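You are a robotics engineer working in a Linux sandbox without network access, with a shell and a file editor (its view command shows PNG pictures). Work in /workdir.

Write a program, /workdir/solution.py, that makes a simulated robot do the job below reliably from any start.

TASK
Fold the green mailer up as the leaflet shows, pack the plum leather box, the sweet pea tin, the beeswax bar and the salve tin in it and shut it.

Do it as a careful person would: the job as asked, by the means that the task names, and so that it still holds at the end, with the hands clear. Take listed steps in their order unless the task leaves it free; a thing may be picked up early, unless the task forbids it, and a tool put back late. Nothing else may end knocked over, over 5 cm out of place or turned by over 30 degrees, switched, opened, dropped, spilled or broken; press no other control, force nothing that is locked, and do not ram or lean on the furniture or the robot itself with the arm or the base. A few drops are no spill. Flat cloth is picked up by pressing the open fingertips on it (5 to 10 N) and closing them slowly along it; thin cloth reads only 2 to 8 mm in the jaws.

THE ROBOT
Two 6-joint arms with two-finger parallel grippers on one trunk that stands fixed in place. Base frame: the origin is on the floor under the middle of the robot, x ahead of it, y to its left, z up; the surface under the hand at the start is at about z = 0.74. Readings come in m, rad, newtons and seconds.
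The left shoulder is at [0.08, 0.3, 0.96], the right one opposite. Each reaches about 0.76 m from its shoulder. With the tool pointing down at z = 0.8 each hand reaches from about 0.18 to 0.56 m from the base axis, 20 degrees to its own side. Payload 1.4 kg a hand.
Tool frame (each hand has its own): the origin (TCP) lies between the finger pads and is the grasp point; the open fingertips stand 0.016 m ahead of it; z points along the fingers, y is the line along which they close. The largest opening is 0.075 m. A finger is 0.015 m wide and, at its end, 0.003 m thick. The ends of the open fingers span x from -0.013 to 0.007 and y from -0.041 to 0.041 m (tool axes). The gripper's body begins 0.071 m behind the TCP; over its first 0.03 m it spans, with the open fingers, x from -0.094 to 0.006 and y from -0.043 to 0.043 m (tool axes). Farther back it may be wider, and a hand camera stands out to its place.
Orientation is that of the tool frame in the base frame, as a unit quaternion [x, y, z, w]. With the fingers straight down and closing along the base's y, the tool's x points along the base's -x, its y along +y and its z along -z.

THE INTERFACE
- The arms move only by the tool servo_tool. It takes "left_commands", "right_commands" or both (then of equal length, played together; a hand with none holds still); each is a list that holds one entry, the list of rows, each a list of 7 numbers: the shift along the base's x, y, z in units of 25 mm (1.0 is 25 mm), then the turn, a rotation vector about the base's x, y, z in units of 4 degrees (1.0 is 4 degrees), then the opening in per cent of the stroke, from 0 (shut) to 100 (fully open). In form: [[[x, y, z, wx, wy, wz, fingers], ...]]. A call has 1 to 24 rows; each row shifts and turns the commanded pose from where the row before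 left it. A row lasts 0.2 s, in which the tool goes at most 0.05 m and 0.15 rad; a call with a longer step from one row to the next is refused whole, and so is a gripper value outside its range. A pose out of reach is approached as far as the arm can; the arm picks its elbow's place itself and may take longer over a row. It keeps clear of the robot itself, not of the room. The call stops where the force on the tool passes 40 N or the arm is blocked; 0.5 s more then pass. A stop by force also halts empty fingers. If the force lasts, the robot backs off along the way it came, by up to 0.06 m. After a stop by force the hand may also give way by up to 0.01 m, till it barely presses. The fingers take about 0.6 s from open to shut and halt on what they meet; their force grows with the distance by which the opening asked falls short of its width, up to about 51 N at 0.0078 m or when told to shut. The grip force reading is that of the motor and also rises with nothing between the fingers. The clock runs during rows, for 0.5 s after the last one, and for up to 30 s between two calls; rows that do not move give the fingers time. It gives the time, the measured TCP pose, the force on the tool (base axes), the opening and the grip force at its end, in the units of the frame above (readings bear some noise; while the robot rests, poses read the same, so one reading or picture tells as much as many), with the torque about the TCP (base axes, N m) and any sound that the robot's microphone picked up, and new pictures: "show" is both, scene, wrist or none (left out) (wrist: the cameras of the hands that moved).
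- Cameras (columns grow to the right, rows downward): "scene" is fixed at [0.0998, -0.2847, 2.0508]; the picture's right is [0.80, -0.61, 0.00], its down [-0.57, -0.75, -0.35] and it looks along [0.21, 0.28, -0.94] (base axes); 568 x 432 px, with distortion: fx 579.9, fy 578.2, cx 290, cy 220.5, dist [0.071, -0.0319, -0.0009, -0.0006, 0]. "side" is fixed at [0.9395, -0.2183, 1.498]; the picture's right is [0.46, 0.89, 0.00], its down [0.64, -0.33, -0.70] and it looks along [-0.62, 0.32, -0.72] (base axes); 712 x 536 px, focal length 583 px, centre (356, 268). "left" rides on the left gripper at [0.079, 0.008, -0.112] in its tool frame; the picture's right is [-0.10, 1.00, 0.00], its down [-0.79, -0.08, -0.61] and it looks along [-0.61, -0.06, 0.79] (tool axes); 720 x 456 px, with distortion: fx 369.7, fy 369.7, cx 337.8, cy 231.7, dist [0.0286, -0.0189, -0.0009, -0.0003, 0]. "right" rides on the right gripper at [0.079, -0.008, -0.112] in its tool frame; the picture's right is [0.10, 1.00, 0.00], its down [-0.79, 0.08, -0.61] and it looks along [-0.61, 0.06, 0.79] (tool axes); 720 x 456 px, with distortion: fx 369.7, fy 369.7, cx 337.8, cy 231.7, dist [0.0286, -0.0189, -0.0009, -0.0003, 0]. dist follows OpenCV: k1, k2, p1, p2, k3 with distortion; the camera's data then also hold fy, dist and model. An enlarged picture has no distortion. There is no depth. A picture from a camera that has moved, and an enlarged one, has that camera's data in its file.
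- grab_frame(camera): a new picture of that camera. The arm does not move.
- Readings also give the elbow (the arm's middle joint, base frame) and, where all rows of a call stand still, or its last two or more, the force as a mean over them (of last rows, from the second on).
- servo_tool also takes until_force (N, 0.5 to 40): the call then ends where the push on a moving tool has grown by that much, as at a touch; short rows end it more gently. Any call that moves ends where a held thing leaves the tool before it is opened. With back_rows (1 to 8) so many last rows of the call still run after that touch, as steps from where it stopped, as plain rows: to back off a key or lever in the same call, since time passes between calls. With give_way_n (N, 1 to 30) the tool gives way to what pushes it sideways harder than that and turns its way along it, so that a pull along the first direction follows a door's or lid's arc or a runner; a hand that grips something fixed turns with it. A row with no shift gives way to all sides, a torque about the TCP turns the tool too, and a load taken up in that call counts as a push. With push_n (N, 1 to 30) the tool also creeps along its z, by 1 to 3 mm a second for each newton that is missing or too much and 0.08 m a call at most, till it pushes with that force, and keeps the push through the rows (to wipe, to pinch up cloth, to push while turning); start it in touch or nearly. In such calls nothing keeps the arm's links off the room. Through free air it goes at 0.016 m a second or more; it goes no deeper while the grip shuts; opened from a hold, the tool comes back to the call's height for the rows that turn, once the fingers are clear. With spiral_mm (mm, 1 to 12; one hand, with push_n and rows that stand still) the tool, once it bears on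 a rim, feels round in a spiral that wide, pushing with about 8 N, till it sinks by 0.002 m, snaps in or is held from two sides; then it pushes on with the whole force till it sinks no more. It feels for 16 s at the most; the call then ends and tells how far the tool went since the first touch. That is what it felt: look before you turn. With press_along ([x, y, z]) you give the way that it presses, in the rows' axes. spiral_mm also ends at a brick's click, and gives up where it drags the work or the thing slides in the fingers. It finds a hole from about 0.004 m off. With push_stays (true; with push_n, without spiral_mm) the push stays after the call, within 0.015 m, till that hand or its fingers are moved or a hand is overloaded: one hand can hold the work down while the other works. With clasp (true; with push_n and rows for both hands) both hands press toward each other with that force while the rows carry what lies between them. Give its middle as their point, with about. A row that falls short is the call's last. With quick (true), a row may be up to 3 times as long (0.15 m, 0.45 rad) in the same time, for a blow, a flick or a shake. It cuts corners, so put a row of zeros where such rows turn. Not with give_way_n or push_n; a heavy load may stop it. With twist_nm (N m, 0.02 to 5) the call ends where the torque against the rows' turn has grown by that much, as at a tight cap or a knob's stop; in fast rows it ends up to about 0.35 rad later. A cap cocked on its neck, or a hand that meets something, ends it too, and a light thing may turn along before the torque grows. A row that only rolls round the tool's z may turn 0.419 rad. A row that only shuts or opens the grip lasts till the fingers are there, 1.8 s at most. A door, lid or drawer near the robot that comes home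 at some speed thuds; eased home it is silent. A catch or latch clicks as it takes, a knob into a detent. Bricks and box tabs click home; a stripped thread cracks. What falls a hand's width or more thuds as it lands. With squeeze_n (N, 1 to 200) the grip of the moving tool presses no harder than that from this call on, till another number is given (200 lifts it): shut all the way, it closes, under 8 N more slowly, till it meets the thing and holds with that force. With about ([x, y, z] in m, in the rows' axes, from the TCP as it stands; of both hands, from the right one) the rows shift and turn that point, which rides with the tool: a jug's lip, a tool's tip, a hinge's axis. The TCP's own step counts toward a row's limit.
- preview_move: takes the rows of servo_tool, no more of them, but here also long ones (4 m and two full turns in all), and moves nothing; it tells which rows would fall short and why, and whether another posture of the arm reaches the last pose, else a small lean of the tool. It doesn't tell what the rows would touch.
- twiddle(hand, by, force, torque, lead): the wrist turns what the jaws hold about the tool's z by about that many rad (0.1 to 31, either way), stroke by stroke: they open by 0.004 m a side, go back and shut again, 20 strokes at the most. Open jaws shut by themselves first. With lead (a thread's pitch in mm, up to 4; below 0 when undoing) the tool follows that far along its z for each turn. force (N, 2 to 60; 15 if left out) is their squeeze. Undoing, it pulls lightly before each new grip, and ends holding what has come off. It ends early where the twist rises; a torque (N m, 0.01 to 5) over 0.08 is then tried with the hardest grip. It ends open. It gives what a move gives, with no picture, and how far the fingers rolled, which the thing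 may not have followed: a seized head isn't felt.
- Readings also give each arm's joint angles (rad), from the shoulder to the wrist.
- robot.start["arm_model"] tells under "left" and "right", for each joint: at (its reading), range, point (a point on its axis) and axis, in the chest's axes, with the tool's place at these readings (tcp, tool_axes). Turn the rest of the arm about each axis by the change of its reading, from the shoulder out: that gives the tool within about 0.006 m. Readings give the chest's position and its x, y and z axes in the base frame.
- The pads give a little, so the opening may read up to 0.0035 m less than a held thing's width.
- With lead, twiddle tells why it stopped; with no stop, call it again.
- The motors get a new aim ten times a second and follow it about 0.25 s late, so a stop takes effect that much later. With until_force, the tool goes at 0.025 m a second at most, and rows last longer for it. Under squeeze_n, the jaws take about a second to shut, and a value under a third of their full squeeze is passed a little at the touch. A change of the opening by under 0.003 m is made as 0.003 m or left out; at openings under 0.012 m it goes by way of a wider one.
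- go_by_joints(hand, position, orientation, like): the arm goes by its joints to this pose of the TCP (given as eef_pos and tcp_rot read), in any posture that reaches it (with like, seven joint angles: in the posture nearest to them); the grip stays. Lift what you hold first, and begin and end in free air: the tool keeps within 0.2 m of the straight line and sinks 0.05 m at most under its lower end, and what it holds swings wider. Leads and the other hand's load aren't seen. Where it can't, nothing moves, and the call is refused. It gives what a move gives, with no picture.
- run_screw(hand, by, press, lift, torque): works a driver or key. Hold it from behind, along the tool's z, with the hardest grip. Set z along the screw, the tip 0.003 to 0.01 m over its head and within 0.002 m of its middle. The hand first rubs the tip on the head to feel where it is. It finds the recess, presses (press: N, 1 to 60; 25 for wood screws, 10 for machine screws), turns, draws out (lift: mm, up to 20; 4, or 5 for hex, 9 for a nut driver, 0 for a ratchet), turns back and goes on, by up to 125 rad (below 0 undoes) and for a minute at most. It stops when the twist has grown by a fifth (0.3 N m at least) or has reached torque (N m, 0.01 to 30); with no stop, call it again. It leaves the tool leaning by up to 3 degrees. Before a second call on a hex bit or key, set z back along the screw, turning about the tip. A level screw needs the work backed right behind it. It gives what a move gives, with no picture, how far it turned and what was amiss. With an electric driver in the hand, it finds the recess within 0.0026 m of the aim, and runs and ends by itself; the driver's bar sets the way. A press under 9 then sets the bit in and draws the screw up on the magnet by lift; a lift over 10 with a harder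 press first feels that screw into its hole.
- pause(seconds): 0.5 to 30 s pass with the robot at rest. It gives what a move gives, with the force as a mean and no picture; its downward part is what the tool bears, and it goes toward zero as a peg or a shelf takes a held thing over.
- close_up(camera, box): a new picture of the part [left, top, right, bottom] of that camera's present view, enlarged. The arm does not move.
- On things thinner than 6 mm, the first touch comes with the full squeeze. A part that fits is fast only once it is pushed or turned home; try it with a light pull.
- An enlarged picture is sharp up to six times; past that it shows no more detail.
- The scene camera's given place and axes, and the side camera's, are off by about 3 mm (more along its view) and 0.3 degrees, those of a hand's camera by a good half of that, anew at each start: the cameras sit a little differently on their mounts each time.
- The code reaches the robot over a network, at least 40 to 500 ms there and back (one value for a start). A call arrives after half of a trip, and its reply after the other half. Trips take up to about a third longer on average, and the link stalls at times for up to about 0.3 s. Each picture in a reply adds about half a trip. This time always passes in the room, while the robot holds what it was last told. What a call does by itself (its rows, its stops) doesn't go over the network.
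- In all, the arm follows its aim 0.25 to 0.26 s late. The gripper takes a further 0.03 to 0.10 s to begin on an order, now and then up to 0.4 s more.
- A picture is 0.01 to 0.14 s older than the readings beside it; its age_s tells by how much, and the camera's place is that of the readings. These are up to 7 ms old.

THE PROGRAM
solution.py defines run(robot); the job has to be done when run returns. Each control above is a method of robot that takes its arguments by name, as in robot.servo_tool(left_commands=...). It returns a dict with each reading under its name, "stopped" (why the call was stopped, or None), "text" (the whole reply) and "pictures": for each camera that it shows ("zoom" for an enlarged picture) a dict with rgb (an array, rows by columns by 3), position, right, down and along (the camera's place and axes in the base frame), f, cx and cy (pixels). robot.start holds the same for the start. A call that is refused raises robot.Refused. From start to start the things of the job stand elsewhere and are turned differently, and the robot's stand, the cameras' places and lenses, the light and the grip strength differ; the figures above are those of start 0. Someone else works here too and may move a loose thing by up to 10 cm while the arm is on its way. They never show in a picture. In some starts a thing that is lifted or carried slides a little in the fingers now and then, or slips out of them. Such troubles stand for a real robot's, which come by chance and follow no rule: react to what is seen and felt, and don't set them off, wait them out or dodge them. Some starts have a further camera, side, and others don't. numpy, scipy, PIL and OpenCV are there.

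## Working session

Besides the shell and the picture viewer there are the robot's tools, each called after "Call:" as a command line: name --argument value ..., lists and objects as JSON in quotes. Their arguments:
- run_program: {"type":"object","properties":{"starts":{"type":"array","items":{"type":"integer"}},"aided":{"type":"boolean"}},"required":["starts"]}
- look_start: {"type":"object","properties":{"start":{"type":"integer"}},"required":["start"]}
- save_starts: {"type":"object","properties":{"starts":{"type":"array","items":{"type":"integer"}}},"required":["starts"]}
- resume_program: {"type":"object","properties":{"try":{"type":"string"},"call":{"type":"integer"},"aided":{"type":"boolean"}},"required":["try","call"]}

Start 0 reads:
time: 0.0
left_eef_pos: [0.3365, 0.3094, 0.9732]
left_tcp_rot: [0.008, 1.0, 0.007, 0.004]
left_ft_force: [-0.8, 0.4, -0.3]
left_ft_torque: [0.0, 0.01, 0.03]
left_finger_gap: 0.0751
left_gripper_force: 0.1
left_joint angles: [-0.019, 0.178, 0.0, 1.656, 1.3, 1.585, -0.035]
left_elbow: [0.1271, 0.301, 1.2199]
right_eef_pos: [0.2698, -0.0055, 0.952]
right_tcp_rot: [-0.006, 1.0, 0.006, -0.003]
right_ft_force: [0.1, -1.0, 0.7]
right_ft_torque: [0.01, -0.03, -0.01]
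right_finger_gap: 0.0751
right_gripper_force: 0.0
right_joint angles: [0.855, 0.454, 0.0, 1.379, 1.304, 1.557, 0.843]
right_elbow: [0.1491, -0.1981, 1.1969]
chest position: [0.0, 0.0, 0.9599]
chest axes: [[1.0, 0.0, 0.0], [0.0, 1.0, 0.0], [0.0, 0.0, 1.0]]
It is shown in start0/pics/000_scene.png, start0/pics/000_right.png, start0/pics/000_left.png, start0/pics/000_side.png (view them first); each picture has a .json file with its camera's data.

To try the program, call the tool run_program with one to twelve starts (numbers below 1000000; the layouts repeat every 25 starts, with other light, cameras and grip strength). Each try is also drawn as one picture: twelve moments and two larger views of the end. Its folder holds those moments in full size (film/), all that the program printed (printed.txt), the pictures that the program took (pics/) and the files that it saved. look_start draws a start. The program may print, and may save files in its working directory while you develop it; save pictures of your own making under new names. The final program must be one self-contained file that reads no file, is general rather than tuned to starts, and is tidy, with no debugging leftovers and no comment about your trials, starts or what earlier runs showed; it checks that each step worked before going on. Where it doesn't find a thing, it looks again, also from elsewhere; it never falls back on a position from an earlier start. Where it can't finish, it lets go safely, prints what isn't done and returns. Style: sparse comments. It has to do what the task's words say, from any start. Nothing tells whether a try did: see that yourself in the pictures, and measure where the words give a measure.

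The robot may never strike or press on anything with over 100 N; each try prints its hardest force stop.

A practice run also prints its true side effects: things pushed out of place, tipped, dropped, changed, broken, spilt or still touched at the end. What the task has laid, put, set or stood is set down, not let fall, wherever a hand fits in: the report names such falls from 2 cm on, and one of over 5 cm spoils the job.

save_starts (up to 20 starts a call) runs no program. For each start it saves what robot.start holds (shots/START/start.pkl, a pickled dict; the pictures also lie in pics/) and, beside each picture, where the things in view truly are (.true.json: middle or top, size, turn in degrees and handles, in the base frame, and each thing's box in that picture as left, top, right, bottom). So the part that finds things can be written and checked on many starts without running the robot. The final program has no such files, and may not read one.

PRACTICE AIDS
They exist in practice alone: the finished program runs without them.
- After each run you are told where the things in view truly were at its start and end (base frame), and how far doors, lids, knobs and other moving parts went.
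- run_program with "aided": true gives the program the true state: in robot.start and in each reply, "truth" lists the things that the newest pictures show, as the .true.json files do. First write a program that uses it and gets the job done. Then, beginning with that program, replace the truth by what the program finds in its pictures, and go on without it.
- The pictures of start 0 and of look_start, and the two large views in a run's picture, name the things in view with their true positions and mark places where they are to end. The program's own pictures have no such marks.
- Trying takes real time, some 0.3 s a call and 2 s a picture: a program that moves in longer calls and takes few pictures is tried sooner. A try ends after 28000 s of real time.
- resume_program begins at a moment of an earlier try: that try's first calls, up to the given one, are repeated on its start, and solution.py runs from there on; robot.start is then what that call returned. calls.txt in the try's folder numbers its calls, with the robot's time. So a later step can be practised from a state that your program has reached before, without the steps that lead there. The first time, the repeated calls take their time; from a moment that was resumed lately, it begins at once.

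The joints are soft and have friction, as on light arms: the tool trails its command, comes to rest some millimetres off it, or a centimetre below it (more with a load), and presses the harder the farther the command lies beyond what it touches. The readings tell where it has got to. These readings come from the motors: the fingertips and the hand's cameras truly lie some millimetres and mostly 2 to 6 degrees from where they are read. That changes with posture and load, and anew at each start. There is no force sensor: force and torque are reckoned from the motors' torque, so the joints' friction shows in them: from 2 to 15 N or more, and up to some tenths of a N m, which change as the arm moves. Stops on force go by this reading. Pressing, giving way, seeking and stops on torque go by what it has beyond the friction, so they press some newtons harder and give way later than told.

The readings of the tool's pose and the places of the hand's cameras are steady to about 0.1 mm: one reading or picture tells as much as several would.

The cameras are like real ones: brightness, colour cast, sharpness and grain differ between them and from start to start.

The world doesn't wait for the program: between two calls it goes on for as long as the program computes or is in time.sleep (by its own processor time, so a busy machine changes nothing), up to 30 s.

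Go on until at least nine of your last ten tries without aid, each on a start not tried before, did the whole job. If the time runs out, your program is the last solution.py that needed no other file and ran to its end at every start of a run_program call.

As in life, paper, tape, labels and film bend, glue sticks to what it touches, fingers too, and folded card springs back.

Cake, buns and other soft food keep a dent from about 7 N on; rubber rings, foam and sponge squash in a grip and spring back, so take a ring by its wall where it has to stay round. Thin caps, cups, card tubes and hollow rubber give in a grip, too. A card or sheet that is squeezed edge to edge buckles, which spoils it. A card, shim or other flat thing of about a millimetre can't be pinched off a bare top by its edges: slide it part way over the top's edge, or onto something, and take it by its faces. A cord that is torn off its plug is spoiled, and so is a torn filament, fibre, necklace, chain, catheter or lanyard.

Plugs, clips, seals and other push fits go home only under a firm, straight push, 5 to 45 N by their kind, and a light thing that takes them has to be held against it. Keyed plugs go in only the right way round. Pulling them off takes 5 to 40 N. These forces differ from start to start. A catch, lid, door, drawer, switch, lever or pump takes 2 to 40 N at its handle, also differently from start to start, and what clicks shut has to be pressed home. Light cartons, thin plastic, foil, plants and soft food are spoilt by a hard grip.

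```bash
cd /workdir; ls -laR . | head -50; cat start0/pics/*.json; nproc; free -g; python3 -V; pip list 2>/dev/null
```

```text
.:
total 16
drwxr-xr-x  4 agent agent 4096 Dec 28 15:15 .
drwxr-xr-x 22 root  root  4096 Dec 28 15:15 ..
drwxr-xr-x  2 agent agent 4096 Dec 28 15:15 pics
drwxr-xr-x  3 agent agent 4096 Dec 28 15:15 start0

./pics:
total 8
drwxr-xr-x 2 agent agent 4096 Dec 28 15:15 .
drwxr-xr-x 4 agent agent 4096 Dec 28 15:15 ..

./start0:
total 12
drwxr-xr-x 3 agent agent 4096 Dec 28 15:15 .
drwxr-xr-x 4 agent agent 4096 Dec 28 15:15 ..
drwxr-xr-x 2 agent agent 4096 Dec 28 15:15 pics

./start0/pics:
total 1872
drwxr-xr-x 2 agent agent   4096 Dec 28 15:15 .
drwxr-xr-x 3 agent agent   4096 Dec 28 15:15 ..
-rw-r--r-- 1 agent agent    278 Jan  1  1970 000_left.json
-rw-r--r-- 1 agent agent 499427 Jan  1  1970 000_left.png
-rw-r--r-- 1 agent agent    277 Jan  1  1970 000_right.json
-rw-r--r-- 1 agent agent 394438 Jan  1  1970 000_right.png
-rw-r--r-- 1 agent agent    277 Jan  1  1970 000_scene.json
-rw-r--r-- 1 agent agent 355389 Jan  1  1970 000_scene.png
-rw-r--r-- 1 agent agent    196 Jan  1  1970 000_side.json
-rw-r--r-- 1 agent agent 635376 Jan  1  1970 000_side.png
{"position": [0.2564, 0.318, 1.0857], "right": [0.1136, 0.9935, 0.0131], "down": [0.7815, -0.0975, 0.6163], "along": [0.6136, -0.0598, -0.7874], "f": 369.7, "cx": 337.8, "cy": 231.7, "fy": 369.7, "dist": [0.0286, -0.0189, -0.0009, -0.0003, 0], "model": "radial", "age_s": 0.049}{"position": [0.1921, -0.0158, 1.0651], "right": [-0.1091, 0.994, 0.0124], "down": [0.7907, 0.0793, 0.6071], "along": [0.6024, 0.076, -0.7945], "f": 369.7, "cx": 337.8, "cy": 231.7, "fy": 369.7, "dist": [0.0286, -0.0189, -0.0009, -0.0003, 0], "model": "radial", "age_s": 0.026}{"position": [0.0998, -0.2847, 2.0508], "right": [0.796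, -0.6054, 0.0], "down": [-0.5679, -0.7468, -0.3461], "along": [0.2095, 0.2755, -0.9382], "f": 579.9, "cx": 290.0, "cy": 220.5, "fy": 578.2, "dist": [0.071, -0.0319, -0.0009, -0.0006, 0], "model": "radial", "age_s": 0.052}{"position": [0.9395, -0.2183, 1.498], "right": [0.4595, 0.8882, 0.0], "down": [0.6355, -0.3288, -0.6986], "along": [-0.6205, 0.321, -0.7155], "f": 583.1, "cx": 356.0, "cy": 268.0, "age_s": 0.038}2
               total        used        free      shared  buff/cache   available
Mem:               3           0           3           0           0           3
Swap:              0           0           0
Python 3.13.15
```

View /workdir/start0/pics/000_scene.png

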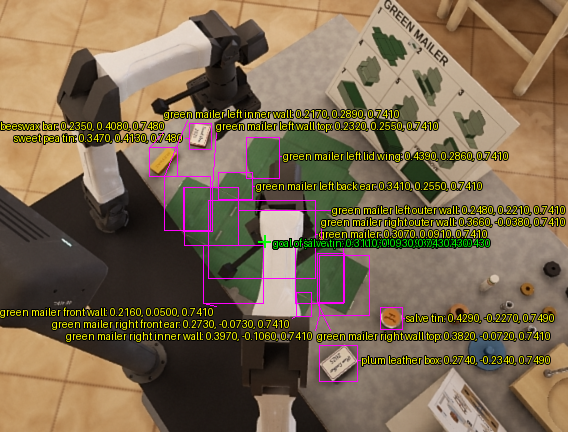

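View /workdir/start0/pics/000_side.png

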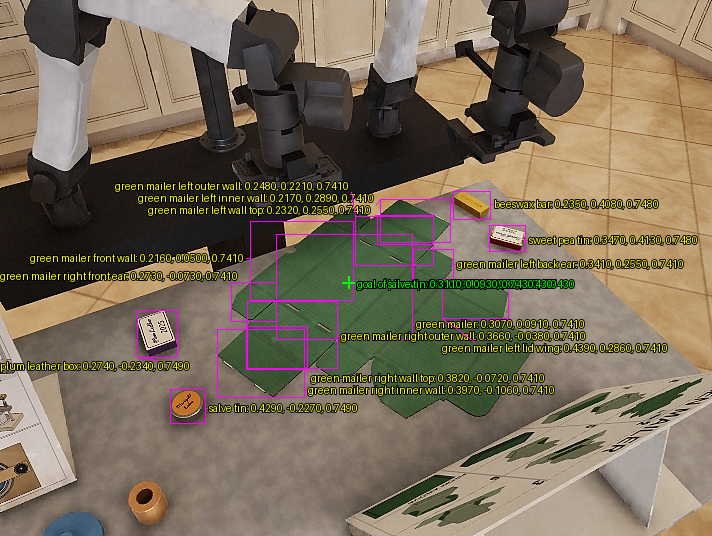

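View /workdir/start0/pics/000_left.png

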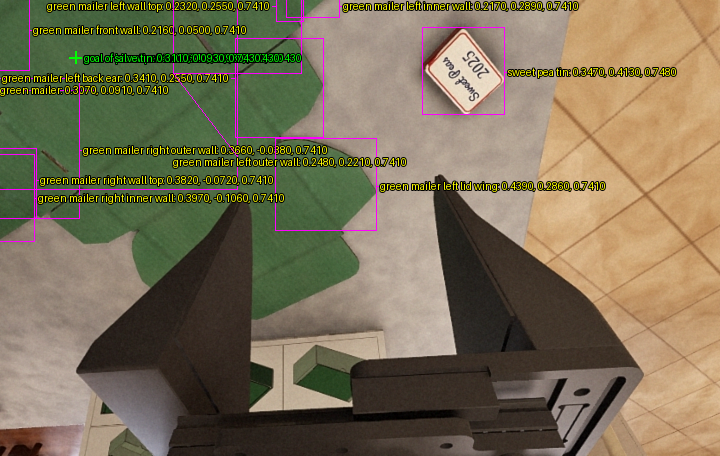

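View /workdir/start0/pics/000_right.png

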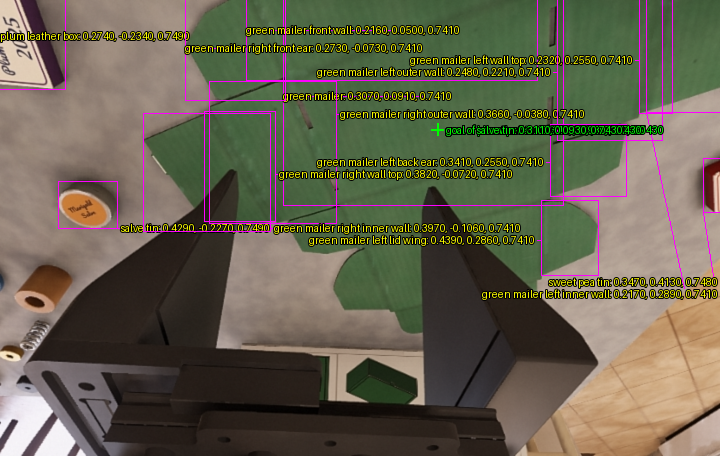

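Call:
save_starts --starts '[0,1,2,3,4,5,6,7,8,9,10,11,12]'

```text
shots/0: start.pkl, pics/000_scene.true.json, pics/000_right.true.json, pics/000_left.true.json, pics/000_side.true.json
shots/1: start.pkl, pics/000_scene.true.json, pics/000_right.true.json, pics/000_left.true.json, pics/000_side.true.json
shots/2: start.pkl, pics/000_scene.true.json, pics/000_right.true.json, pics/000_left.true.json, pics/000_side.true.json
shots/3: start.pkl, pics/000_scene.true.json, pics/000_right.true.json, pics/000_left.true.json, pics/000_side.true.json
shots/4: start.pkl, pics/000_scene.true.json, pics/000_right.true.json, pics/000_left.true.json, pics/000_side.true.json
shots/5: start.pkl, pics/000_scene.true.json, pics/000_right.true.json, pics/000_left.true.json, pics/000_side.true.json
shots/6: start.pkl, pics/000_scene.true.json, pics/000_right.true.json, pics/000_left.true.json, pics/000_side.true.json
shots/7: start.pkl, pics/000_scene.true.json, pics/000_right.true.json, pics/000_left.true.json, pics/000_side.true.json
shots/8: start.pkl, pics/000_scene.true.json, pics/000_right.true.json, pics/000_left.true.json, pics/000_side.true.json
shots/9: start.pkl, pics/000_scene.true.json, pics/000_right.true.json, pics/000_left.true.json, pics/000_side.true.json
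shots/10: start.pkl, pics/000_scene.true.json, pics/000_right.true.json, pics/000_left.true.json, pics/000_side.true.json
shots/11: start.pkl, pics/000_scene.true.json, pics/000_right.true.json, pics/000_left.true.json, pics/000_side.true.json
shots/12: start.pkl, pics/000_scene.true.json, pics/000_right.true.json, pics/000_left.true.json, pics/000_side.true.json
```

Call:
save_starts --starts '[13,14,15,16,17,18,19,20,21,22,23,24]'

```text
shots/13: start.pkl, pics/000_scene.true.json, pics/000_right.true.json, pics/000_left.true.json, pics/000_side.true.json
shots/14: start.pkl, pics/000_scene.true.json, pics/000_right.true.json, pics/000_left.true.json, pics/000_side.true.json
shots/15: start.pkl, pics/000_scene.true.json, pics/000_right.true.json, pics/000_left.true.json, pics/000_side.true.json
shots/16: start.pkl, pics/000_scene.true.json, pics/000_right.true.json, pics/000_left.true.json, pics/000_side.true.json
shots/17: start.pkl, pics/000_scene.true.json, pics/000_right.true.json, pics/000_left.true.json, pics/000_side.true.json
shots/18: start.pkl, pics/000_scene.true.json, pics/000_right.true.json, pics/000_left.true.json, pics/000_side.true.json
shots/19: start.pkl, pics/000_scene.true.json, pics/000_right.true.json, pics/000_left.true.json, pics/000_side.true.json
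shots/20: start.pkl, pics/000_scene.true.json, pics/000_right.true.json, pics/000_left.true.json, pics/000_side.true.json
shots/21: start.pkl, pics/000_scene.true.json, pics/000_right.true.json, pics/000_left.true.json, pics/000_side.true.json
shots/22: start.pkl, pics/000_scene.true.json, pics/000_right.true.json, pics/000_left.true.json, pics/000_side.true.json
shots/23: start.pkl, pics/000_scene.true.json, pics/000_right.true.json, pics/000_left.true.json, pics/000_side.true.json
shots/24: start.pkl, pics/000_scene.true.json, pics/000_right.true.json, pics/000_left.true.json, pics/000_side.true.json
```

```bash
cd /workdir; ls -R shots/0; python3 -c "
import pickle,json
s=pickle.load(open('shots/0/start.pkl','rb'))
for k,v in s.items():
    if k!='pictures': print(k,':',v)
for k,v in s['pictures'].items(): print(k,{a:b for a,b in v.items() if a!='rgb'})
"; cat shots/0/pics/000_side.true.json; python3 -c "import cv2,scipy,numpy,PIL; print(cv2.__version__,scipy.__version__,numpy.__version__)"; python3 -c "import matplotlib"; python3 -c "import mujoco"; which gcc g++
```

```text
shots/0:
pics
start.pkl

shots/0/pics:
000_left.json
000_left.png
000_left.true.json
000_right.json
000_right.png
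000_right.true.json
000_scene.json
000_scene.png
000_scene.true.json
000_side.json
000_side.png
000_side.true.json
stopped : None
text : time: 0.0
left_eef_pos: [0.3365, 0.3094, 0.9732]
left_tcp_rot: [0.008, 1.0, 0.007, 0.004]
left_ft_force: [-0.8, 0.4, -0.3]
left_ft_torque: [0.0, 0.01, 0.03]
left_finger_gap: 0.0751
left_gripper_force: 0.1
left_joint angles: [-0.019, 0.178, 0.0, 1.656, 1.3, 1.585, -0.035]
left_elbow: [0.1271, 0.301, 1.2199]
right_eef_pos: [0.2698, -0.0055, 0.952]
right_tcp_rot: [-0.006, 1.0, 0.006, -0.003]
right_ft_force: [0.1, -1.0, 0.7]
right_ft_torque: [0.01, -0.03, -0.01]
right_finger_gap: 0.0751
right_gripper_force: 0.0
right_joint angles: [0.855, 0.454, 0.0, 1.379, 1.304, 1.557, 0.843]
right_elbow: [0.1491, -0.1981, 1.1969]
chest position: [0.0, 0.0, 0.9599]
chest axes: [[1.0, 0.0, 0.0], [0.0, 1.0, 0.0], [0.0, 0.0, 1.0]]
time : 0.0
left_eef_pos : [0.3365, 0.3094, 0.9732]
left_tcp_rot : [0.008, 1.0, 0.007, 0.004]
left_ft_force : [-0.8, 0.4, -0.3]
left_ft_torque : [0.0, 0.01, 0.03]
left_finger_gap : 0.0751
left_gripper_force : 0.1
left_joint angles : [-0.019, 0.178, 0.0, 1.656, 1.3, 1.585, -0.035]
left_elbow : [0.1271, 0.301, 1.2199]
right_eef_pos : [0.2698, -0.0055, 0.952]
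right_tcp_rot : [-0.006, 1.0, 0.006, -0.003]
right_ft_force : [0.1, -1.0, 0.7]
right_ft_torque : [0.01, -0.03, -0.01]
right_finger_gap : 0.0751
right_gripper_force : 0.0
right_joint angles : [0.855, 0.454, 0.0, 1.379, 1.304, 1.557, 0.843]
right_elbow : [0.1491, -0.1981, 1.1969]
chest position : [0.0, 0.0, 0.9599]
chest axes : [[1.0, 0.0, 0.0], [0.0, 1.0, 0.0], [0.0, 0.0, 1.0]]
arm_model : {'left': {'at': [-0.0199, 0.17733, 0.0, 1.65684, 1.29957, 1.58406, -0.0356], 'range': [[-2.58309, 3.01942], [-1.53589, 2.05949], [0.0, 0.0], [0.03491, 3.05433], [-1.53589, 1.53589], [0.03491, 3.10669], [-2.05949, 2.05949]], 'point': [[0.06, 0.3, -0.0409], [0.08, 0.3004, 0.0], [0.08, 0.3004, 0.0], [0.1266, 0.3013, 0.2599], [0.3787, 0.3063, 0.254], [0.4188, 0.3071, 0.1803], [0.3795, 0.3068, 0.1447]], 'axis': [[0.0, 0.0, -1.0], [-0.0199, 0.9998, 0.0], [0.0, 0.0, 0.0], [-0.0199, 0.9998, 0.0], [-0.0199, 0.9998, 0.0], [0.9998, 0.0199, 0.0077], [-0.0075, -0.0134, 0.9999]], 'slides': [False, False, False, False, False, False, False], 'tcp': [0.3365, 0.3093, 0.0134], 'tool_axes': [[-0.9999, 0.0158, -0.0073], [0.0157, 0.9998, 0.0135], [0.0075, 0.0134, -0.9999]]}, 'right': {'at': [0.85486, 0.45396, 0.0, 1.37811, 1.30428, 1.55736, 0.84247], 'range': [[-2.58309, 3.01942], [-1.53589, 2.05949], [0.0, 0.0], [0.03491, 3.05433], [-1.53589, 1.53589], [0.03491, 3.10669], [-2.05949, 2.05949]], 'point': [[0.06, -0.3, -0.0409], [0.0731, -0.2849, 0.0], [0.0731, -0.2849, 0.0], [0.1491, -0.1976, 0.2373], [0.3146, -0.0073, 0.232], [0.3408, 0.0228, 0.1582], [0.3147, -0.0066, 0.1227]], 'axis': [[0.0, 0.0, 1.0], [-0.7544, 0.6564, 0.0], [0.0, 0.0, 0.0], [-0.7544, 0.6564, 0.0], [-0.7544, 0.6564, 0.0], [-0.6564, -0.7544, -0.0053], [-0.0066, 0.0128, -0.9999]], 'slides': [False, False, False, False, False, False, False],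 'tcp': [0.2698, -0.0054, -0.008], 'tool_axes': [[-0.9999, -0.0123, 0.0064], [-0.0123, 0.9998, 0.0129], [-0.0066, 0.0128, -0.9999]]}}
scene {'position': array([ 0.0998, -0.2847,  2.0508]), 'right': array([ 0.796 , -0.6054,  0.    ]), 'down': array([-0.5679, -0.7468, -0.3461]), 'along': array([ 0.2095,  0.2755, -0.9382]), 'f': 579.9, 'cx': 290.0, 'cy': 220.5, 'fy': 578.2, 'dist': array([ 0.071 , -0.0319, -0.0009, -0.0006,  0.    ]), 'model': 'radial', 'age_s': 0.052}
right {'position': array([ 0.1921, -0.0158,  1.0651]), 'right': array([-0.1091,  0.994 ,  0.0124]), 'down': array([0.7907, 0.0793, 0.6071]), 'along': array([ 0.6024,  0.076 , -0.7945]), 'f': 369.7, 'cx': 337.8, 'cy': 231.7, 'fy': 369.7, 'dist': array([ 0.0286, -0.0189, -0.0009, -0.0003,  0.    ]), 'model': 'radial', 'age_s': 0.026}
left {'position': array([0.2564, 0.318 , 1.0857]), 'right': array([0.1136, 0.9935, 0.0131]), 'down': array([ 0.7815, -0.0975,  0.6163]), 'along': array([ 0.6136, -0.0598, -0.7874]), 'f': 369.7, 'cx': 337.8, 'cy': 231.7, 'fy': 369.7, 'dist': array([ 0.0286, -0.0189, -0.0009, -0.0003,  0.    ]), 'model': 'radial', 'age_s': 0.049}
side {'position': array([ 0.9395, -0.2183,  1.498 ]), 'right': array([0.4595, 0.8882, 0.    ]), 'down': array([ 0.6355, -0.3288, -0.6986]), 'along': array([-0.6205,  0.321 , -0.7155]), 'f': 583.1, 'cx': 356.0, 'cy': 268.0, 'age_s': 0.038}
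{"time_s": 0.0, "things": [{"name": "green mailer", "centre": [0.307, 0.091, 0.741], "size": [0.216, 0.133, 0.003], "yaw": -65.0, "tilt": 0, "foot_top_z": [0.74, 0.743], "box": [276, 234, 412, 339]}, {"name": "plum leather box", "centre": [0.274, -0.234, 0.749], "size": [0.07, 0.045, 0.018], "yaw": 180.0, "tilt": 0, "foot_top_z": [0.74, 0.758], "box": [137, 310, 177, 357]}, {"name": "green mailer inside", "top": [0.311, 0.093, 0.743], "size": [0.172, 0.106], "yaw": -65.0}, {"name": "sweet pea tin", "centre": [0.347, 0.413, 0.748], "size": [0.06, 0.042, 0.017], "yaw": -140.0, "tilt": 0, "foot_top_z": [0.74, 0.757], "box": [489, 225, 525, 251]}, {"name": "beeswax bar", "centre": [0.235, 0.408, 0.748], "size": [0.07, 0.03, 0.017], "yaw": -164.0, "tilt": 0, "foot_top_z": [0.74, 0.757], "box": [453, 191, 490, 219]}, {"name": "salve tin", "centre": [0.429, -0.227, 0.749], "size": [0.048, 0.048, 0.018], "yaw": 118.0, "tilt": 0, "foot_top_z": [0.74, 0.758], "box": [170, 389, 205, 423]}, {"name": "green mailer front wall", "centre": [0.216, 0.05, 0.741], "moves": "turns", "axis": [-0.42, 0.91, 0.0], "pivot": [0.247, 0.064, 0.741], "now": 0.0, "shut_open": [90.0, 0.0], "box": [250, 221, 353, 300]}, {"name": "green mailer right front ear", "centre": [0.273, -0.073, 0.741], "handles": [[0.287, -0.093, 0.741]], "moves": "turns", "axis": [-0.91, -0.42, 0.0], "pivot": [0.259, -0.046, 0.741], "now": -0.0, "shut_open": [90.0, 0.0], "box": [231, 282, 276, 321]}, {"name": "green mailer right outer wall", "centre": [0.366, -0.038, 0.741], "moves": "turns", "axis": [-0.91, -0.42, 0.0], "pivot": [0.352, -0.007, 0.741], "now": 0.0, "shut_open": [90.0, 0.0], "box": [247, 301, 337, 368]}, {"name": "green mailer left back ear", "centre": [0.341, 0.255, 0.741], "handles": [[0.328, 0.276, 0.741]],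 "moves": "turns", "axis": [0.91, 0.42, 0.0], "pivot": [0.356, 0.229, 0.741], "now": 0.0, "shut_open": [90.0, 0.0], "box": [413, 249, 453, 282]}, {"name": "green mailer right wall top", "centre": [0.382, -0.072, 0.741], "moves": "turns", "axis": [-0.91, -0.42, 0.0], "pivot": [0.38, -0.069, 0.741], "now": 0.0, "shut_open": [90.0, 0.0], "box": [246, 326, 307, 369]}, {"name": "green mailer left lid wing", "centre": [0.439, 0.286, 0.741], "handles": [[0.441, 0.315, 0.741]], "moves": "turns", "axis": [0.91, 0.42, 0.0], "pivot": [0.447, 0.262, 0.741], "now": 0.0, "shut_open": [90.0, 0.0], "box": [442, 279, 508, 318]}, {"name": "green mailer left wall top", "centre": [0.232, 0.255, 0.741], "moves": "turns", "axis": [0.91, 0.42, 0.0], "pivot": [0.234, 0.252, 0.741], "now": 0.0, "shut_open": [90.0, 0.0], "box": [377, 215, 433, 244]}, {"name": "green mailer left inner wall", "centre": [0.217, 0.289, 0.741], "handles": [[0.206, 0.312, 0.741]], "moves": "turns", "axis": [0.91, 0.42, 0.0], "pivot": [0.231, 0.258, 0.741], "now": 0.0, "shut_open": [90.0, 0.0], "box": [380, 199, 450, 242]}, {"name": "green mailer left outer wall", "centre": [0.248, 0.221, 0.741], "moves": "turns", "axis": [0.91, 0.42, 0.0], "pivot": [0.262, 0.19, 0.741], "now": 0.0, "shut_open": [90.0, 0.0], "box": [355, 216, 433, 265]}, {"name": "green mailer right inner wall", "centre": [0.397, -0.106, 0.741], "handles": [[0.408, -0.129, 0.741]], "moves": "turns", "axis": [-0.91, -0.42, 0.0], "pivot": [0.383, -0.075, 0.741], "now": 0.0, "shut_open": [90.0, 0.0], "box": [217, 329, 304, 397]}]}4.12.0 1.16.1 2.3.5Traceback (most recent call last):
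  File "<string>", line 1, in <module>
    import matplotlib
ModuleNotFoundError: No module named 'matplotlib'
which: no gcc in (/usr/local/sbin:/usr/local/bin:/usr/sbin:/usr/bin:/sbin:/bin)
which: no g++ in (/usr/local/sbin:/usr/local/bin:/usr/sbin:/usr/bin:/sbin:/bin)
```

```bash
cd /workdir; cat > ls_truth.py <<'E'
import json,glob,pickle,numpy as np
for s in range(25):
    T={}
    for f in glob.glob(f'shots/{s}/pics/*.true.json'):
        for t in json.load(open(f))['things']: T[t['name']]=t
    st=pickle.load(open(f'shots/{s}/start.pkl','rb'))
    print(s,list(st['pictures']),st['chest position'], st['left_eef_pos'], st['right_eef_pos'], np.round(st['pictures']['scene']['position'],2))
    for n,t in T.items():
        if 'moves' not in t: print('   ',n,t.get('centre',t.get('top')),t['size'],t['yaw'])
E
python3 ls_truth.py
```

```text
0 ['scene', 'right', 'left', 'side'] [0.0, 0.0, 0.9599] [0.3365, 0.3094, 0.9732] [0.2698, -0.0055, 0.952] [ 0.1  -0.28  2.05]
    green mailer [0.307, 0.091, 0.741] [0.216, 0.133, 0.003] -65.0
    plum leather box [0.274, -0.234, 0.749] [0.07, 0.045, 0.018] 180.0
    green mailer inside [0.311, 0.093, 0.743] [0.172, 0.106] -65.0
    sweet pea tin [0.347, 0.413, 0.748] [0.06, 0.042, 0.017] -140.0
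    beeswax bar [0.235, 0.408, 0.748] [0.07, 0.03, 0.017] -164.0
    salve tin [0.429, -0.227, 0.749] [0.048, 0.048, 0.018] 118.0
1 ['scene', 'right', 'left', 'side'] [0.0001, 0.0, 0.9601] [0.2539, 0.0964, 1.0184] [0.3575, -0.1645, 0.9511] [ 0.6  -0.21  2.09]
    green mailer [0.306, 0.019, 0.741] [0.216, 0.133, 0.003] -115.0
    plum leather box [0.306, -0.288, 0.749] [0.07, 0.045, 0.018] 147.0
    green mailer inside [0.309, 0.017, 0.743] [0.172, 0.106] -115.0
    sweet pea tin [0.523, 0.296, 0.748] [0.06, 0.042, 0.017] 126.0
    beeswax bar [0.272, 0.287, 0.748] [0.07, 0.03, 0.017] 133.0
    salve tin [0.419, -0.253, 0.749] [0.048, 0.048, 0.018] -115.0
2 ['scene', 'right', 'left', 'side'] [0.0001, 0.0001, 0.9601] [0.2996, 0.1459, 1.0027] [0.322, -0.0849, 0.9514] [0.41 0.17 2.13]
    green mailer [0.376, 0.053, 0.741] [0.216, 0.133, 0.003] -93.0
    plum leather box [0.579, -0.196, 0.749] [0.07, 0.045, 0.018] 85.0
    green mailer inside [0.38, 0.053, 0.743] [0.172, 0.106] -93.0
    sweet pea tin [0.381, 0.348, 0.748] [0.06, 0.042, 0.017] 174.0
    beeswax bar [0.437, 0.411, 0.748] [0.07, 0.03, 0.017] 12.0
    salve tin [0.448, -0.283, 0.749] [0.048, 0.048, 0.018] 20.0
3 ['scene', 'right', 'left', 'side'] [-0.0001, -0.0001, 0.9601] [0.3294, 0.2134, 0.9509] [0.2683, -0.0465, 0.9511] [0.09 0.65 1.5 ]
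    green mailer [0.345, 0.069, 0.741] [0.216, 0.133, 0.003] -101.0
    plum leather box [0.273, -0.259, 0.749] [0.07, 0.045, 0.018] 51.0
    green mailer inside [0.349, 0.068, 0.743] [0.172, 0.106] -101.0
    sweet pea tin [0.563, 0.361, 0.748] [0.06, 0.042, 0.017] 32.0
    beeswax bar [0.267, 0.359, 0.748] [0.07, 0.03, 0.017] 65.0
    salve tin [0.377, -0.264, 0.749] [0.048, 0.048, 0.018] -146.0
4 ['scene', 'right', 'left', 'side'] [-0.0, -0.0, 0.9599] [0.322, 0.0807, 0.9516] [0.3036, -0.1363, 0.9957] [0.14 0.64 1.47]
    green mailer [0.302, -0.008, 0.741] [0.216, 0.133, 0.003] -94.0
    plum leather box [0.213, -0.353, 0.749] [0.07, 0.045, 0.018] -156.0
    green mailer inside [0.306, -0.008, 0.743] [0.172, 0.106] -94.0
    sweet pea tin [0.552, 0.236, 0.748] [0.06, 0.042, 0.017] -67.0
    beeswax bar [0.294, 0.314, 0.748] [0.07, 0.03, 0.017] -131.0
    salve tin [0.347, -0.422, 0.749] [0.048, 0.048, 0.018] -24.0
5 ['scene', 'right', 'left', 'side'] [0.0, -0.0, 0.96] [0.3162, 0.0997, 0.9827] [0.3651, -0.2073, 0.951] [ 0.35 -0.23  1.75]
    green mailer [0.435, -0.029, 0.741] [0.216, 0.133, 0.003] -87.0
    plum leather box [0.317, -0.266, 0.749] [0.07, 0.045, 0.018] 168.0
    green mailer inside [0.439, -0.029, 0.743] [0.172, 0.106] -87.0
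    sweet pea tin [0.622, 0.295, 0.748] [0.06, 0.042, 0.017] -74.0
    beeswax bar [0.33, 0.32, 0.748] [0.07, 0.03, 0.017] 165.0
    salve tin [0.59, -0.34, 0.749] [0.048, 0.048, 0.018] -118.0
6 ['scene', 'right', 'left', 'side'] [0.0001, 0.0, 0.9599] [0.3034, 0.55, 0.9513] [0.2672, -0.0616, 0.9845] [ 0.29 -0.05  1.79]
    green mailer [0.415, 0.062, 0.741] [0.216, 0.133, 0.003] -81.0
    plum leather box [0.373, -0.25, 0.749] [0.07, 0.045, 0.018] 156.0
    green mailer inside [0.419, 0.063, 0.743] [0.172, 0.106] -81.0
    sweet pea tin [0.52, 0.322, 0.748] [0.06, 0.042, 0.017] 42.0
    beeswax bar [0.615, 0.308, 0.748] [0.07, 0.03, 0.017] 116.0
    salve tin [0.679, -0.222, 0.749] [0.048, 0.048, 0.018] -55.0
7 ['scene', 'right', 'left', 'side'] [0.0002, 0.0, 0.9602] [0.2584, 0.0987, 1.0098] [0.256, -0.4754, 0.989] [ 0.15 -0.34  1.73]
    green mailer [0.341, -0.006, 0.741] [0.216, 0.133, 0.003] -101.0
    plum leather box [0.475, -0.307, 0.749] [0.07, 0.045, 0.018] -4.0
    green mailer inside [0.345, -0.007, 0.743] [0.172, 0.106] -101.0
    sweet pea tin [0.507, 0.215, 0.748] [0.06, 0.042, 0.017] 89.0
    beeswax bar [0.261, 0.277, 0.748] [0.07, 0.03, 0.017] -127.0
    salve tin [0.59, -0.316, 0.749] [0.048, 0.048, 0.018] -139.0
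    leaflet [0.371, -0.75, 0.873] [0.42, 0.193, 0.265] 90.0
8 ['scene', 'right', 'left', 'side'] [-0.0001, -0.0001, 0.9599] [0.2704, 0.0436, 0.9523] [0.3168, -0.2347, 0.9501] [ 0.33 -0.14  1.77]
    green mailer [0.434, -0.129, 0.741] [0.216, 0.133, 0.003] -101.0
    plum leather box [0.402, -0.475, 0.749] [0.07, 0.045, 0.018] 125.0
    green mailer inside [0.437, -0.13, 0.743] [0.172, 0.106] -101.0
    sweet pea tin [0.533, 0.19, 0.748] [0.06, 0.042, 0.017] 30.0
    beeswax bar [0.443, 0.182, 0.748] [0.07, 0.03, 0.017] 116.0
    salve tin [0.609, -0.376, 0.749] [0.048, 0.048, 0.018] 17.0
9 ['scene', 'right', 'left', 'side'] [-0.0001, -0.0001, 0.96] [0.3584, 0.1695, 0.9516] [0.3068, -0.1301, 0.9513] [ 0.16 -0.26  1.76]
    green mailer [0.378, -0.022, 0.741] [0.216, 0.133, 0.003] -75.0
    plum leather box [0.583, -0.204, 0.749] [0.07, 0.045, 0.018] -156.0
    green mailer inside [0.382, -0.021, 0.743] [0.172, 0.106] -75.0
    sweet pea tin [0.564, 0.289, 0.748] [0.06, 0.042, 0.017] 128.0
    beeswax bar [0.404, 0.32, 0.748] [0.07, 0.03, 0.017] -41.0
    salve tin [0.308, -0.31, 0.749] [0.048, 0.048, 0.018] -7.0
10 ['scene', 'right', 'left', 'side'] [-0.0001, 0.0001, 0.96] [0.2708, 0.0393, 0.9522] [0.3043, -0.2512, 0.9503] [ 0.2  -0.37  1.73]
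    green mailer [0.371, -0.09, 0.741] [0.216, 0.133, 0.003] -104.0
    plum leather box [0.44, -0.481, 0.749] [0.07, 0.045, 0.018] -40.0
    green mailer inside [0.375, -0.09, 0.743] [0.172, 0.106] -104.0
    sweet pea tin [0.535, 0.183, 0.748] [0.06, 0.042, 0.017] -166.0
    beeswax bar [0.29, 0.164, 0.748] [0.07, 0.03, 0.017] 141.0
    salve tin [0.643, -0.333, 0.749] [0.048, 0.048, 0.018] 92.0
11 ['scene', 'right', 'left', 'side'] [-0.0001, -0.0001, 0.9599] [0.2901, 0.1692, 1.0199] [0.2702, -0.0438, 0.9706] [ 0.32 -0.07  1.8 ]
    green mailer [0.319, 0.061, 0.741] [0.216, 0.133, 0.003] -69.0
    plum leather box [0.522, -0.255, 0.749] [0.07, 0.045, 0.018] -166.0
    green mailer inside [0.323, 0.062, 0.743] [0.172, 0.106] -69.0
    sweet pea tin [0.455, 0.411, 0.748] [0.06, 0.042, 0.017] -174.0
    beeswax bar [0.373, 0.315, 0.748] [0.07, 0.03, 0.017] -177.0
    salve tin [0.298, -0.231, 0.749] [0.048, 0.048, 0.018] -136.0
12 ['scene', 'right', 'left', 'side'] [0.0002, 0.0003, 0.9599] [0.2678, 0.0577, 0.9901] [0.3197, -0.2304, 0.9504] [ 0.25 -0.19  1.78]
    green mailer [0.347, -0.072, 0.741] [0.216, 0.133, 0.003] -74.0
    plum leather box [0.36, -0.452, 0.749] [0.07, 0.045, 0.018] -127.0
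    green mailer inside [0.351, -0.071, 0.743] [0.172, 0.106] -74.0
    sweet pea tin [0.424, 0.213, 0.748] [0.06, 0.042, 0.017] 4.0
    beeswax bar [0.284, 0.252, 0.748] [0.07, 0.03, 0.017] -172.0
    salve tin [0.527, -0.305, 0.749] [0.048, 0.048, 0.018] 82.0
13 ['scene', 'right', 'left', 'side'] [-0.0002, 0.0, 0.9601] [0.2716, 0.0324, 0.9523] [0.3321, -0.3214, 0.9504] [0.31 0.05 1.79]
    green mailer [0.386, -0.133, 0.741] [0.216, 0.133, 0.003] -71.0
    plum leather box [0.335, -0.445, 0.749] [0.07, 0.045, 0.018] 85.0
    green mailer inside [0.39, -0.132, 0.743] [0.172, 0.106] -71.0
    sweet pea tin [0.613, 0.162, 0.748] [0.06, 0.042, 0.017] 88.0
    beeswax bar [0.403, 0.175, 0.748] [0.07, 0.03, 0.017] -133.0
    salve tin [0.268, -0.351, 0.749] [0.048, 0.048, 0.018] 166.0
14 ['scene', 'right', 'left', 'side'] [-0.0001, -0.0, 0.9601] [0.3295, 0.2207, 0.9937] [0.2682, -0.0511, 0.951] [-0.05 -0.28  2.14]
    green mailer [0.333, 0.052, 0.741] [0.216, 0.133, 0.003] -88.0
    plum leather box [0.317, -0.329, 0.749] [0.07, 0.045, 0.018] 122.0
    green mailer inside [0.337, 0.052, 0.743] [0.172, 0.106] -88.0
    sweet pea tin [0.579, 0.372, 0.748] [0.06, 0.042, 0.017] -21.0
    beeswax bar [0.232, 0.354, 0.748] [0.07, 0.03, 0.017] 130.0
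    salve tin [0.21, -0.199, 0.749] [0.048, 0.048, 0.018] 7.0
15 ['scene', 'right', 'left', 'side'] [0.0002, -0.0001, 0.9599] [0.249, 0.1039, 1.0175] [0.3197, -0.087, 0.9518] [ 0.44 -0.05  2.12]
    green mailer [0.312, 0.016, 0.741] [0.216, 0.133, 0.003] -66.0
    plum leather box [0.332, -0.308, 0.749] [0.07, 0.045, 0.018] -46.0
    green mailer inside [0.316, 0.018, 0.743] [0.172, 0.106] -66.0
    sweet pea tin [0.444, 0.334, 0.748] [0.06, 0.042, 0.017] -162.0
    beeswax bar [0.338, 0.315, 0.748] [0.07, 0.03, 0.017] 115.0
    salve tin [0.437, -0.263, 0.749] [0.048, 0.048, 0.018] -106.0
16 ['scene', 'right', 'left', 'side'] [0.0, -0.0001, 0.9601] [0.3007, 0.1414, 0.9947] [0.3156, -0.1024, 0.9516] [0.22 0.5  2.05]
    green mailer [0.422, 0.034, 0.741] [0.216, 0.133, 0.003] -95.0
    plum leather box [0.501, -0.251, 0.749] [0.07, 0.045, 0.018] 174.0
    green mailer inside [0.426, 0.033, 0.743] [0.172, 0.106] -95.0
    sweet pea tin [0.384, 0.361, 0.748] [0.06, 0.042, 0.017] 96.0
    beeswax bar [0.592, 0.256, 0.748] [0.07, 0.03, 0.017] 4.0
    salve tin [0.313, -0.167, 0.749] [0.048, 0.048, 0.018] -135.0
17 ['scene', 'right', 'left', 'side'] [0.0001, -0.0001, 0.9601] [0.2797, 0.5731, 0.9512] [0.2911, -0.4212, 0.9466] [0.18 0.22 1.84]
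    green mailer [0.42, 0.08, 0.741] [0.216, 0.133, 0.003] -64.0
    plum leather box [0.465, -0.302, 0.749] [0.07, 0.045, 0.018] -110.0
    green mailer inside [0.424, 0.081, 0.743] [0.172, 0.106] -64.0
    sweet pea tin [0.675, 0.404, 0.748] [0.06, 0.042, 0.017] -44.0
    beeswax bar [0.471, 0.453, 0.748] [0.07, 0.03, 0.017] 63.0
    salve tin [0.699, -0.109, 0.749] [0.048, 0.048, 0.018] 145.0
    leaflet [0.471, -0.6, 0.873] [0.42, 0.193, 0.265] 90.0
    follower disc [0.65, -0.41, 0.753] [0.08, 0.08, 0.026] 90.0
    pusher block [0.65, -0.31, 0.76] [0.04, 0.04, 0.04] 90.0
18 ['scene', 'right', 'left', 'side'] [0.0, 0.0001, 0.9601] [0.3033, 0.1383, 0.9845] [0.3556, -0.17, 0.9517] [ 0.18 -0.39  2.07]
    green mailer [0.419, 0.033, 0.741] [0.216, 0.133, 0.003] -102.0
    plum leather box [0.56, -0.261, 0.749] [0.07, 0.045, 0.018] -110.0
    green mailer inside [0.423, 0.032, 0.743] [0.172, 0.106] -102.0
    sweet pea tin [0.478, 0.374, 0.748] [0.06, 0.042, 0.017] -166.0
    beeswax bar [0.609, 0.247, 0.748] [0.07, 0.03, 0.017] -179.0
    salve tin [0.387, -0.279, 0.749] [0.048, 0.048, 0.018] -42.0
19 ['scene', 'right', 'left', 'side'] [-0.0001, 0.0, 0.9601] [0.2672, 0.0591, 0.9507] [0.3499, -0.1799, 0.9509] [ 0.15 -0.34  1.76]
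    green mailer [0.34, -0.02, 0.741] [0.216, 0.133, 0.003] -85.0
    plum leather box [0.4, -0.347, 0.749] [0.07, 0.045, 0.018] 37.0
    green mailer inside [0.344, -0.02, 0.743] [0.172, 0.106] -85.0
    sweet pea tin [0.587, 0.211, 0.748] [0.06, 0.042, 0.017] 174.0
    beeswax bar [0.227, 0.244, 0.748] [0.07, 0.03, 0.017] 76.0
    salve tin [0.285, -0.382, 0.749] [0.048, 0.048, 0.018] -154.0
20 ['scene', 'right', 'left', 'side'] [-0.0001, -0.0, 0.96] [0.3093, 0.1232, 0.9513] [0.3118, -0.119, 0.9507] [0.16 0.12 2.09]
    green mailer [0.453, 0.027, 0.741] [0.216, 0.133, 0.003] -63.0
    plum leather box [0.472, -0.316, 0.749] [0.07, 0.045, 0.018] 73.0
    green mailer inside [0.457, 0.029, 0.743] [0.172, 0.106] -63.0
    sweet pea tin [0.46, 0.293, 0.748] [0.06, 0.042, 0.017] 156.0
    beeswax bar [0.312, 0.328, 0.748] [0.07, 0.03, 0.017] -78.0
    salve tin [0.633, -0.238, 0.749] [0.048, 0.048, 0.018] 56.0
21 ['scene', 'right', 'left', 'side'] [-0.0, -0.0, 0.9599] [0.3118, 0.1276, 0.9503] [0.2858, -0.1708, 1.0095] [ 0.21 -0.25  1.76]
    green mailer [0.363, -0.022, 0.741] [0.216, 0.133, 0.003] -92.0
    plum leather box [0.32, -0.372, 0.749] [0.07, 0.045, 0.018] -61.0
    green mailer inside [0.367, -0.022, 0.743] [0.172, 0.106] -92.0
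    sweet pea tin [0.674, 0.209, 0.748] [0.06, 0.042, 0.017] -10.0
    beeswax bar [0.3, 0.339, 0.748] [0.07, 0.03, 0.017] -36.0
    salve tin [0.444, -0.362, 0.749] [0.048, 0.048, 0.018] -3.0
22 ['scene', 'right', 'left', 'side'] [-0.0, 0.0001, 0.9601] [0.3073, 0.1337, 0.9512] [0.3315, -0.2132, 0.9503] [ 0.13 -0.15  2.11]
    green mailer [0.38, -0.007, 0.741] [0.216, 0.133, 0.003] -89.0
    plum leather box [0.399, -0.413, 0.749] [0.07, 0.045, 0.018] -32.0
    green mailer inside [0.384, -0.007, 0.743] [0.172, 0.106] -89.0
    sweet pea tin [0.583, 0.227, 0.748] [0.06, 0.042, 0.017] -30.0
    beeswax bar [0.361, 0.309, 0.748] [0.07, 0.03, 0.017] 30.0
    salve tin [0.517, -0.389, 0.749] [0.048, 0.048, 0.018] -178.0
23 ['scene', 'right', 'left', 'side'] [-0.0, 0.0001, 0.96] [0.2784, 0.1845, 1.013] [0.3162, -0.0987, 0.952] [ 0.25 -0.1   1.81]
    green mailer [0.35, 0.087, 0.741] [0.216, 0.133, 0.003] -113.0
    plum leather box [0.422, -0.288, 0.749] [0.07, 0.045, 0.018] -22.0
    green mailer inside [0.354, 0.086, 0.743] [0.172, 0.106] -113.0
    sweet pea tin [0.537, 0.405, 0.748] [0.06, 0.042, 0.017] 7.0
    beeswax bar [0.303, 0.323, 0.748] [0.07, 0.03, 0.017] -151.0
    salve tin [0.27, -0.224, 0.749] [0.048, 0.048, 0.018] -103.0
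24 ['scene', 'right', 'left', 'side'] [-0.0, 0.0, 0.96] [0.2889, 0.1707, 0.9867] [0.3593, -0.1608, 0.9517] [ 0.12 -0.25  2.12]
    green mailer [0.36, 0.037, 0.741] [0.216, 0.133, 0.003] -112.0
    plum leather box [0.354, -0.353, 0.749] [0.07, 0.045, 0.018] -155.0
    green mailer inside [0.363, 0.035, 0.743] [0.172, 0.106] -112.0
    sweet pea tin [0.386, 0.342, 0.748] [0.06, 0.042, 0.017] 12.0
    beeswax bar [0.537, 0.3, 0.748] [0.07, 0.03, 0.017] 77.0
    salve tin [0.424, -0.266, 0.749] [0.048, 0.048, 0.018] -22.0
```

```bash
cd /workdir; python3 -c "
from PIL import Image
import numpy as np
for k in range(3):
    im=Image.new('RGB',(568*3,432*3))
    for i in range(9):
        s=k*9+i
        if s<25: 
            a=Image.open(f'shots/{s}/pics/000_scene.png'); im.paste(a,((i%3)*568,(i//3)*432))
    im.save(f'pics/m{k}.png')
"
```

```text
(no output)
```

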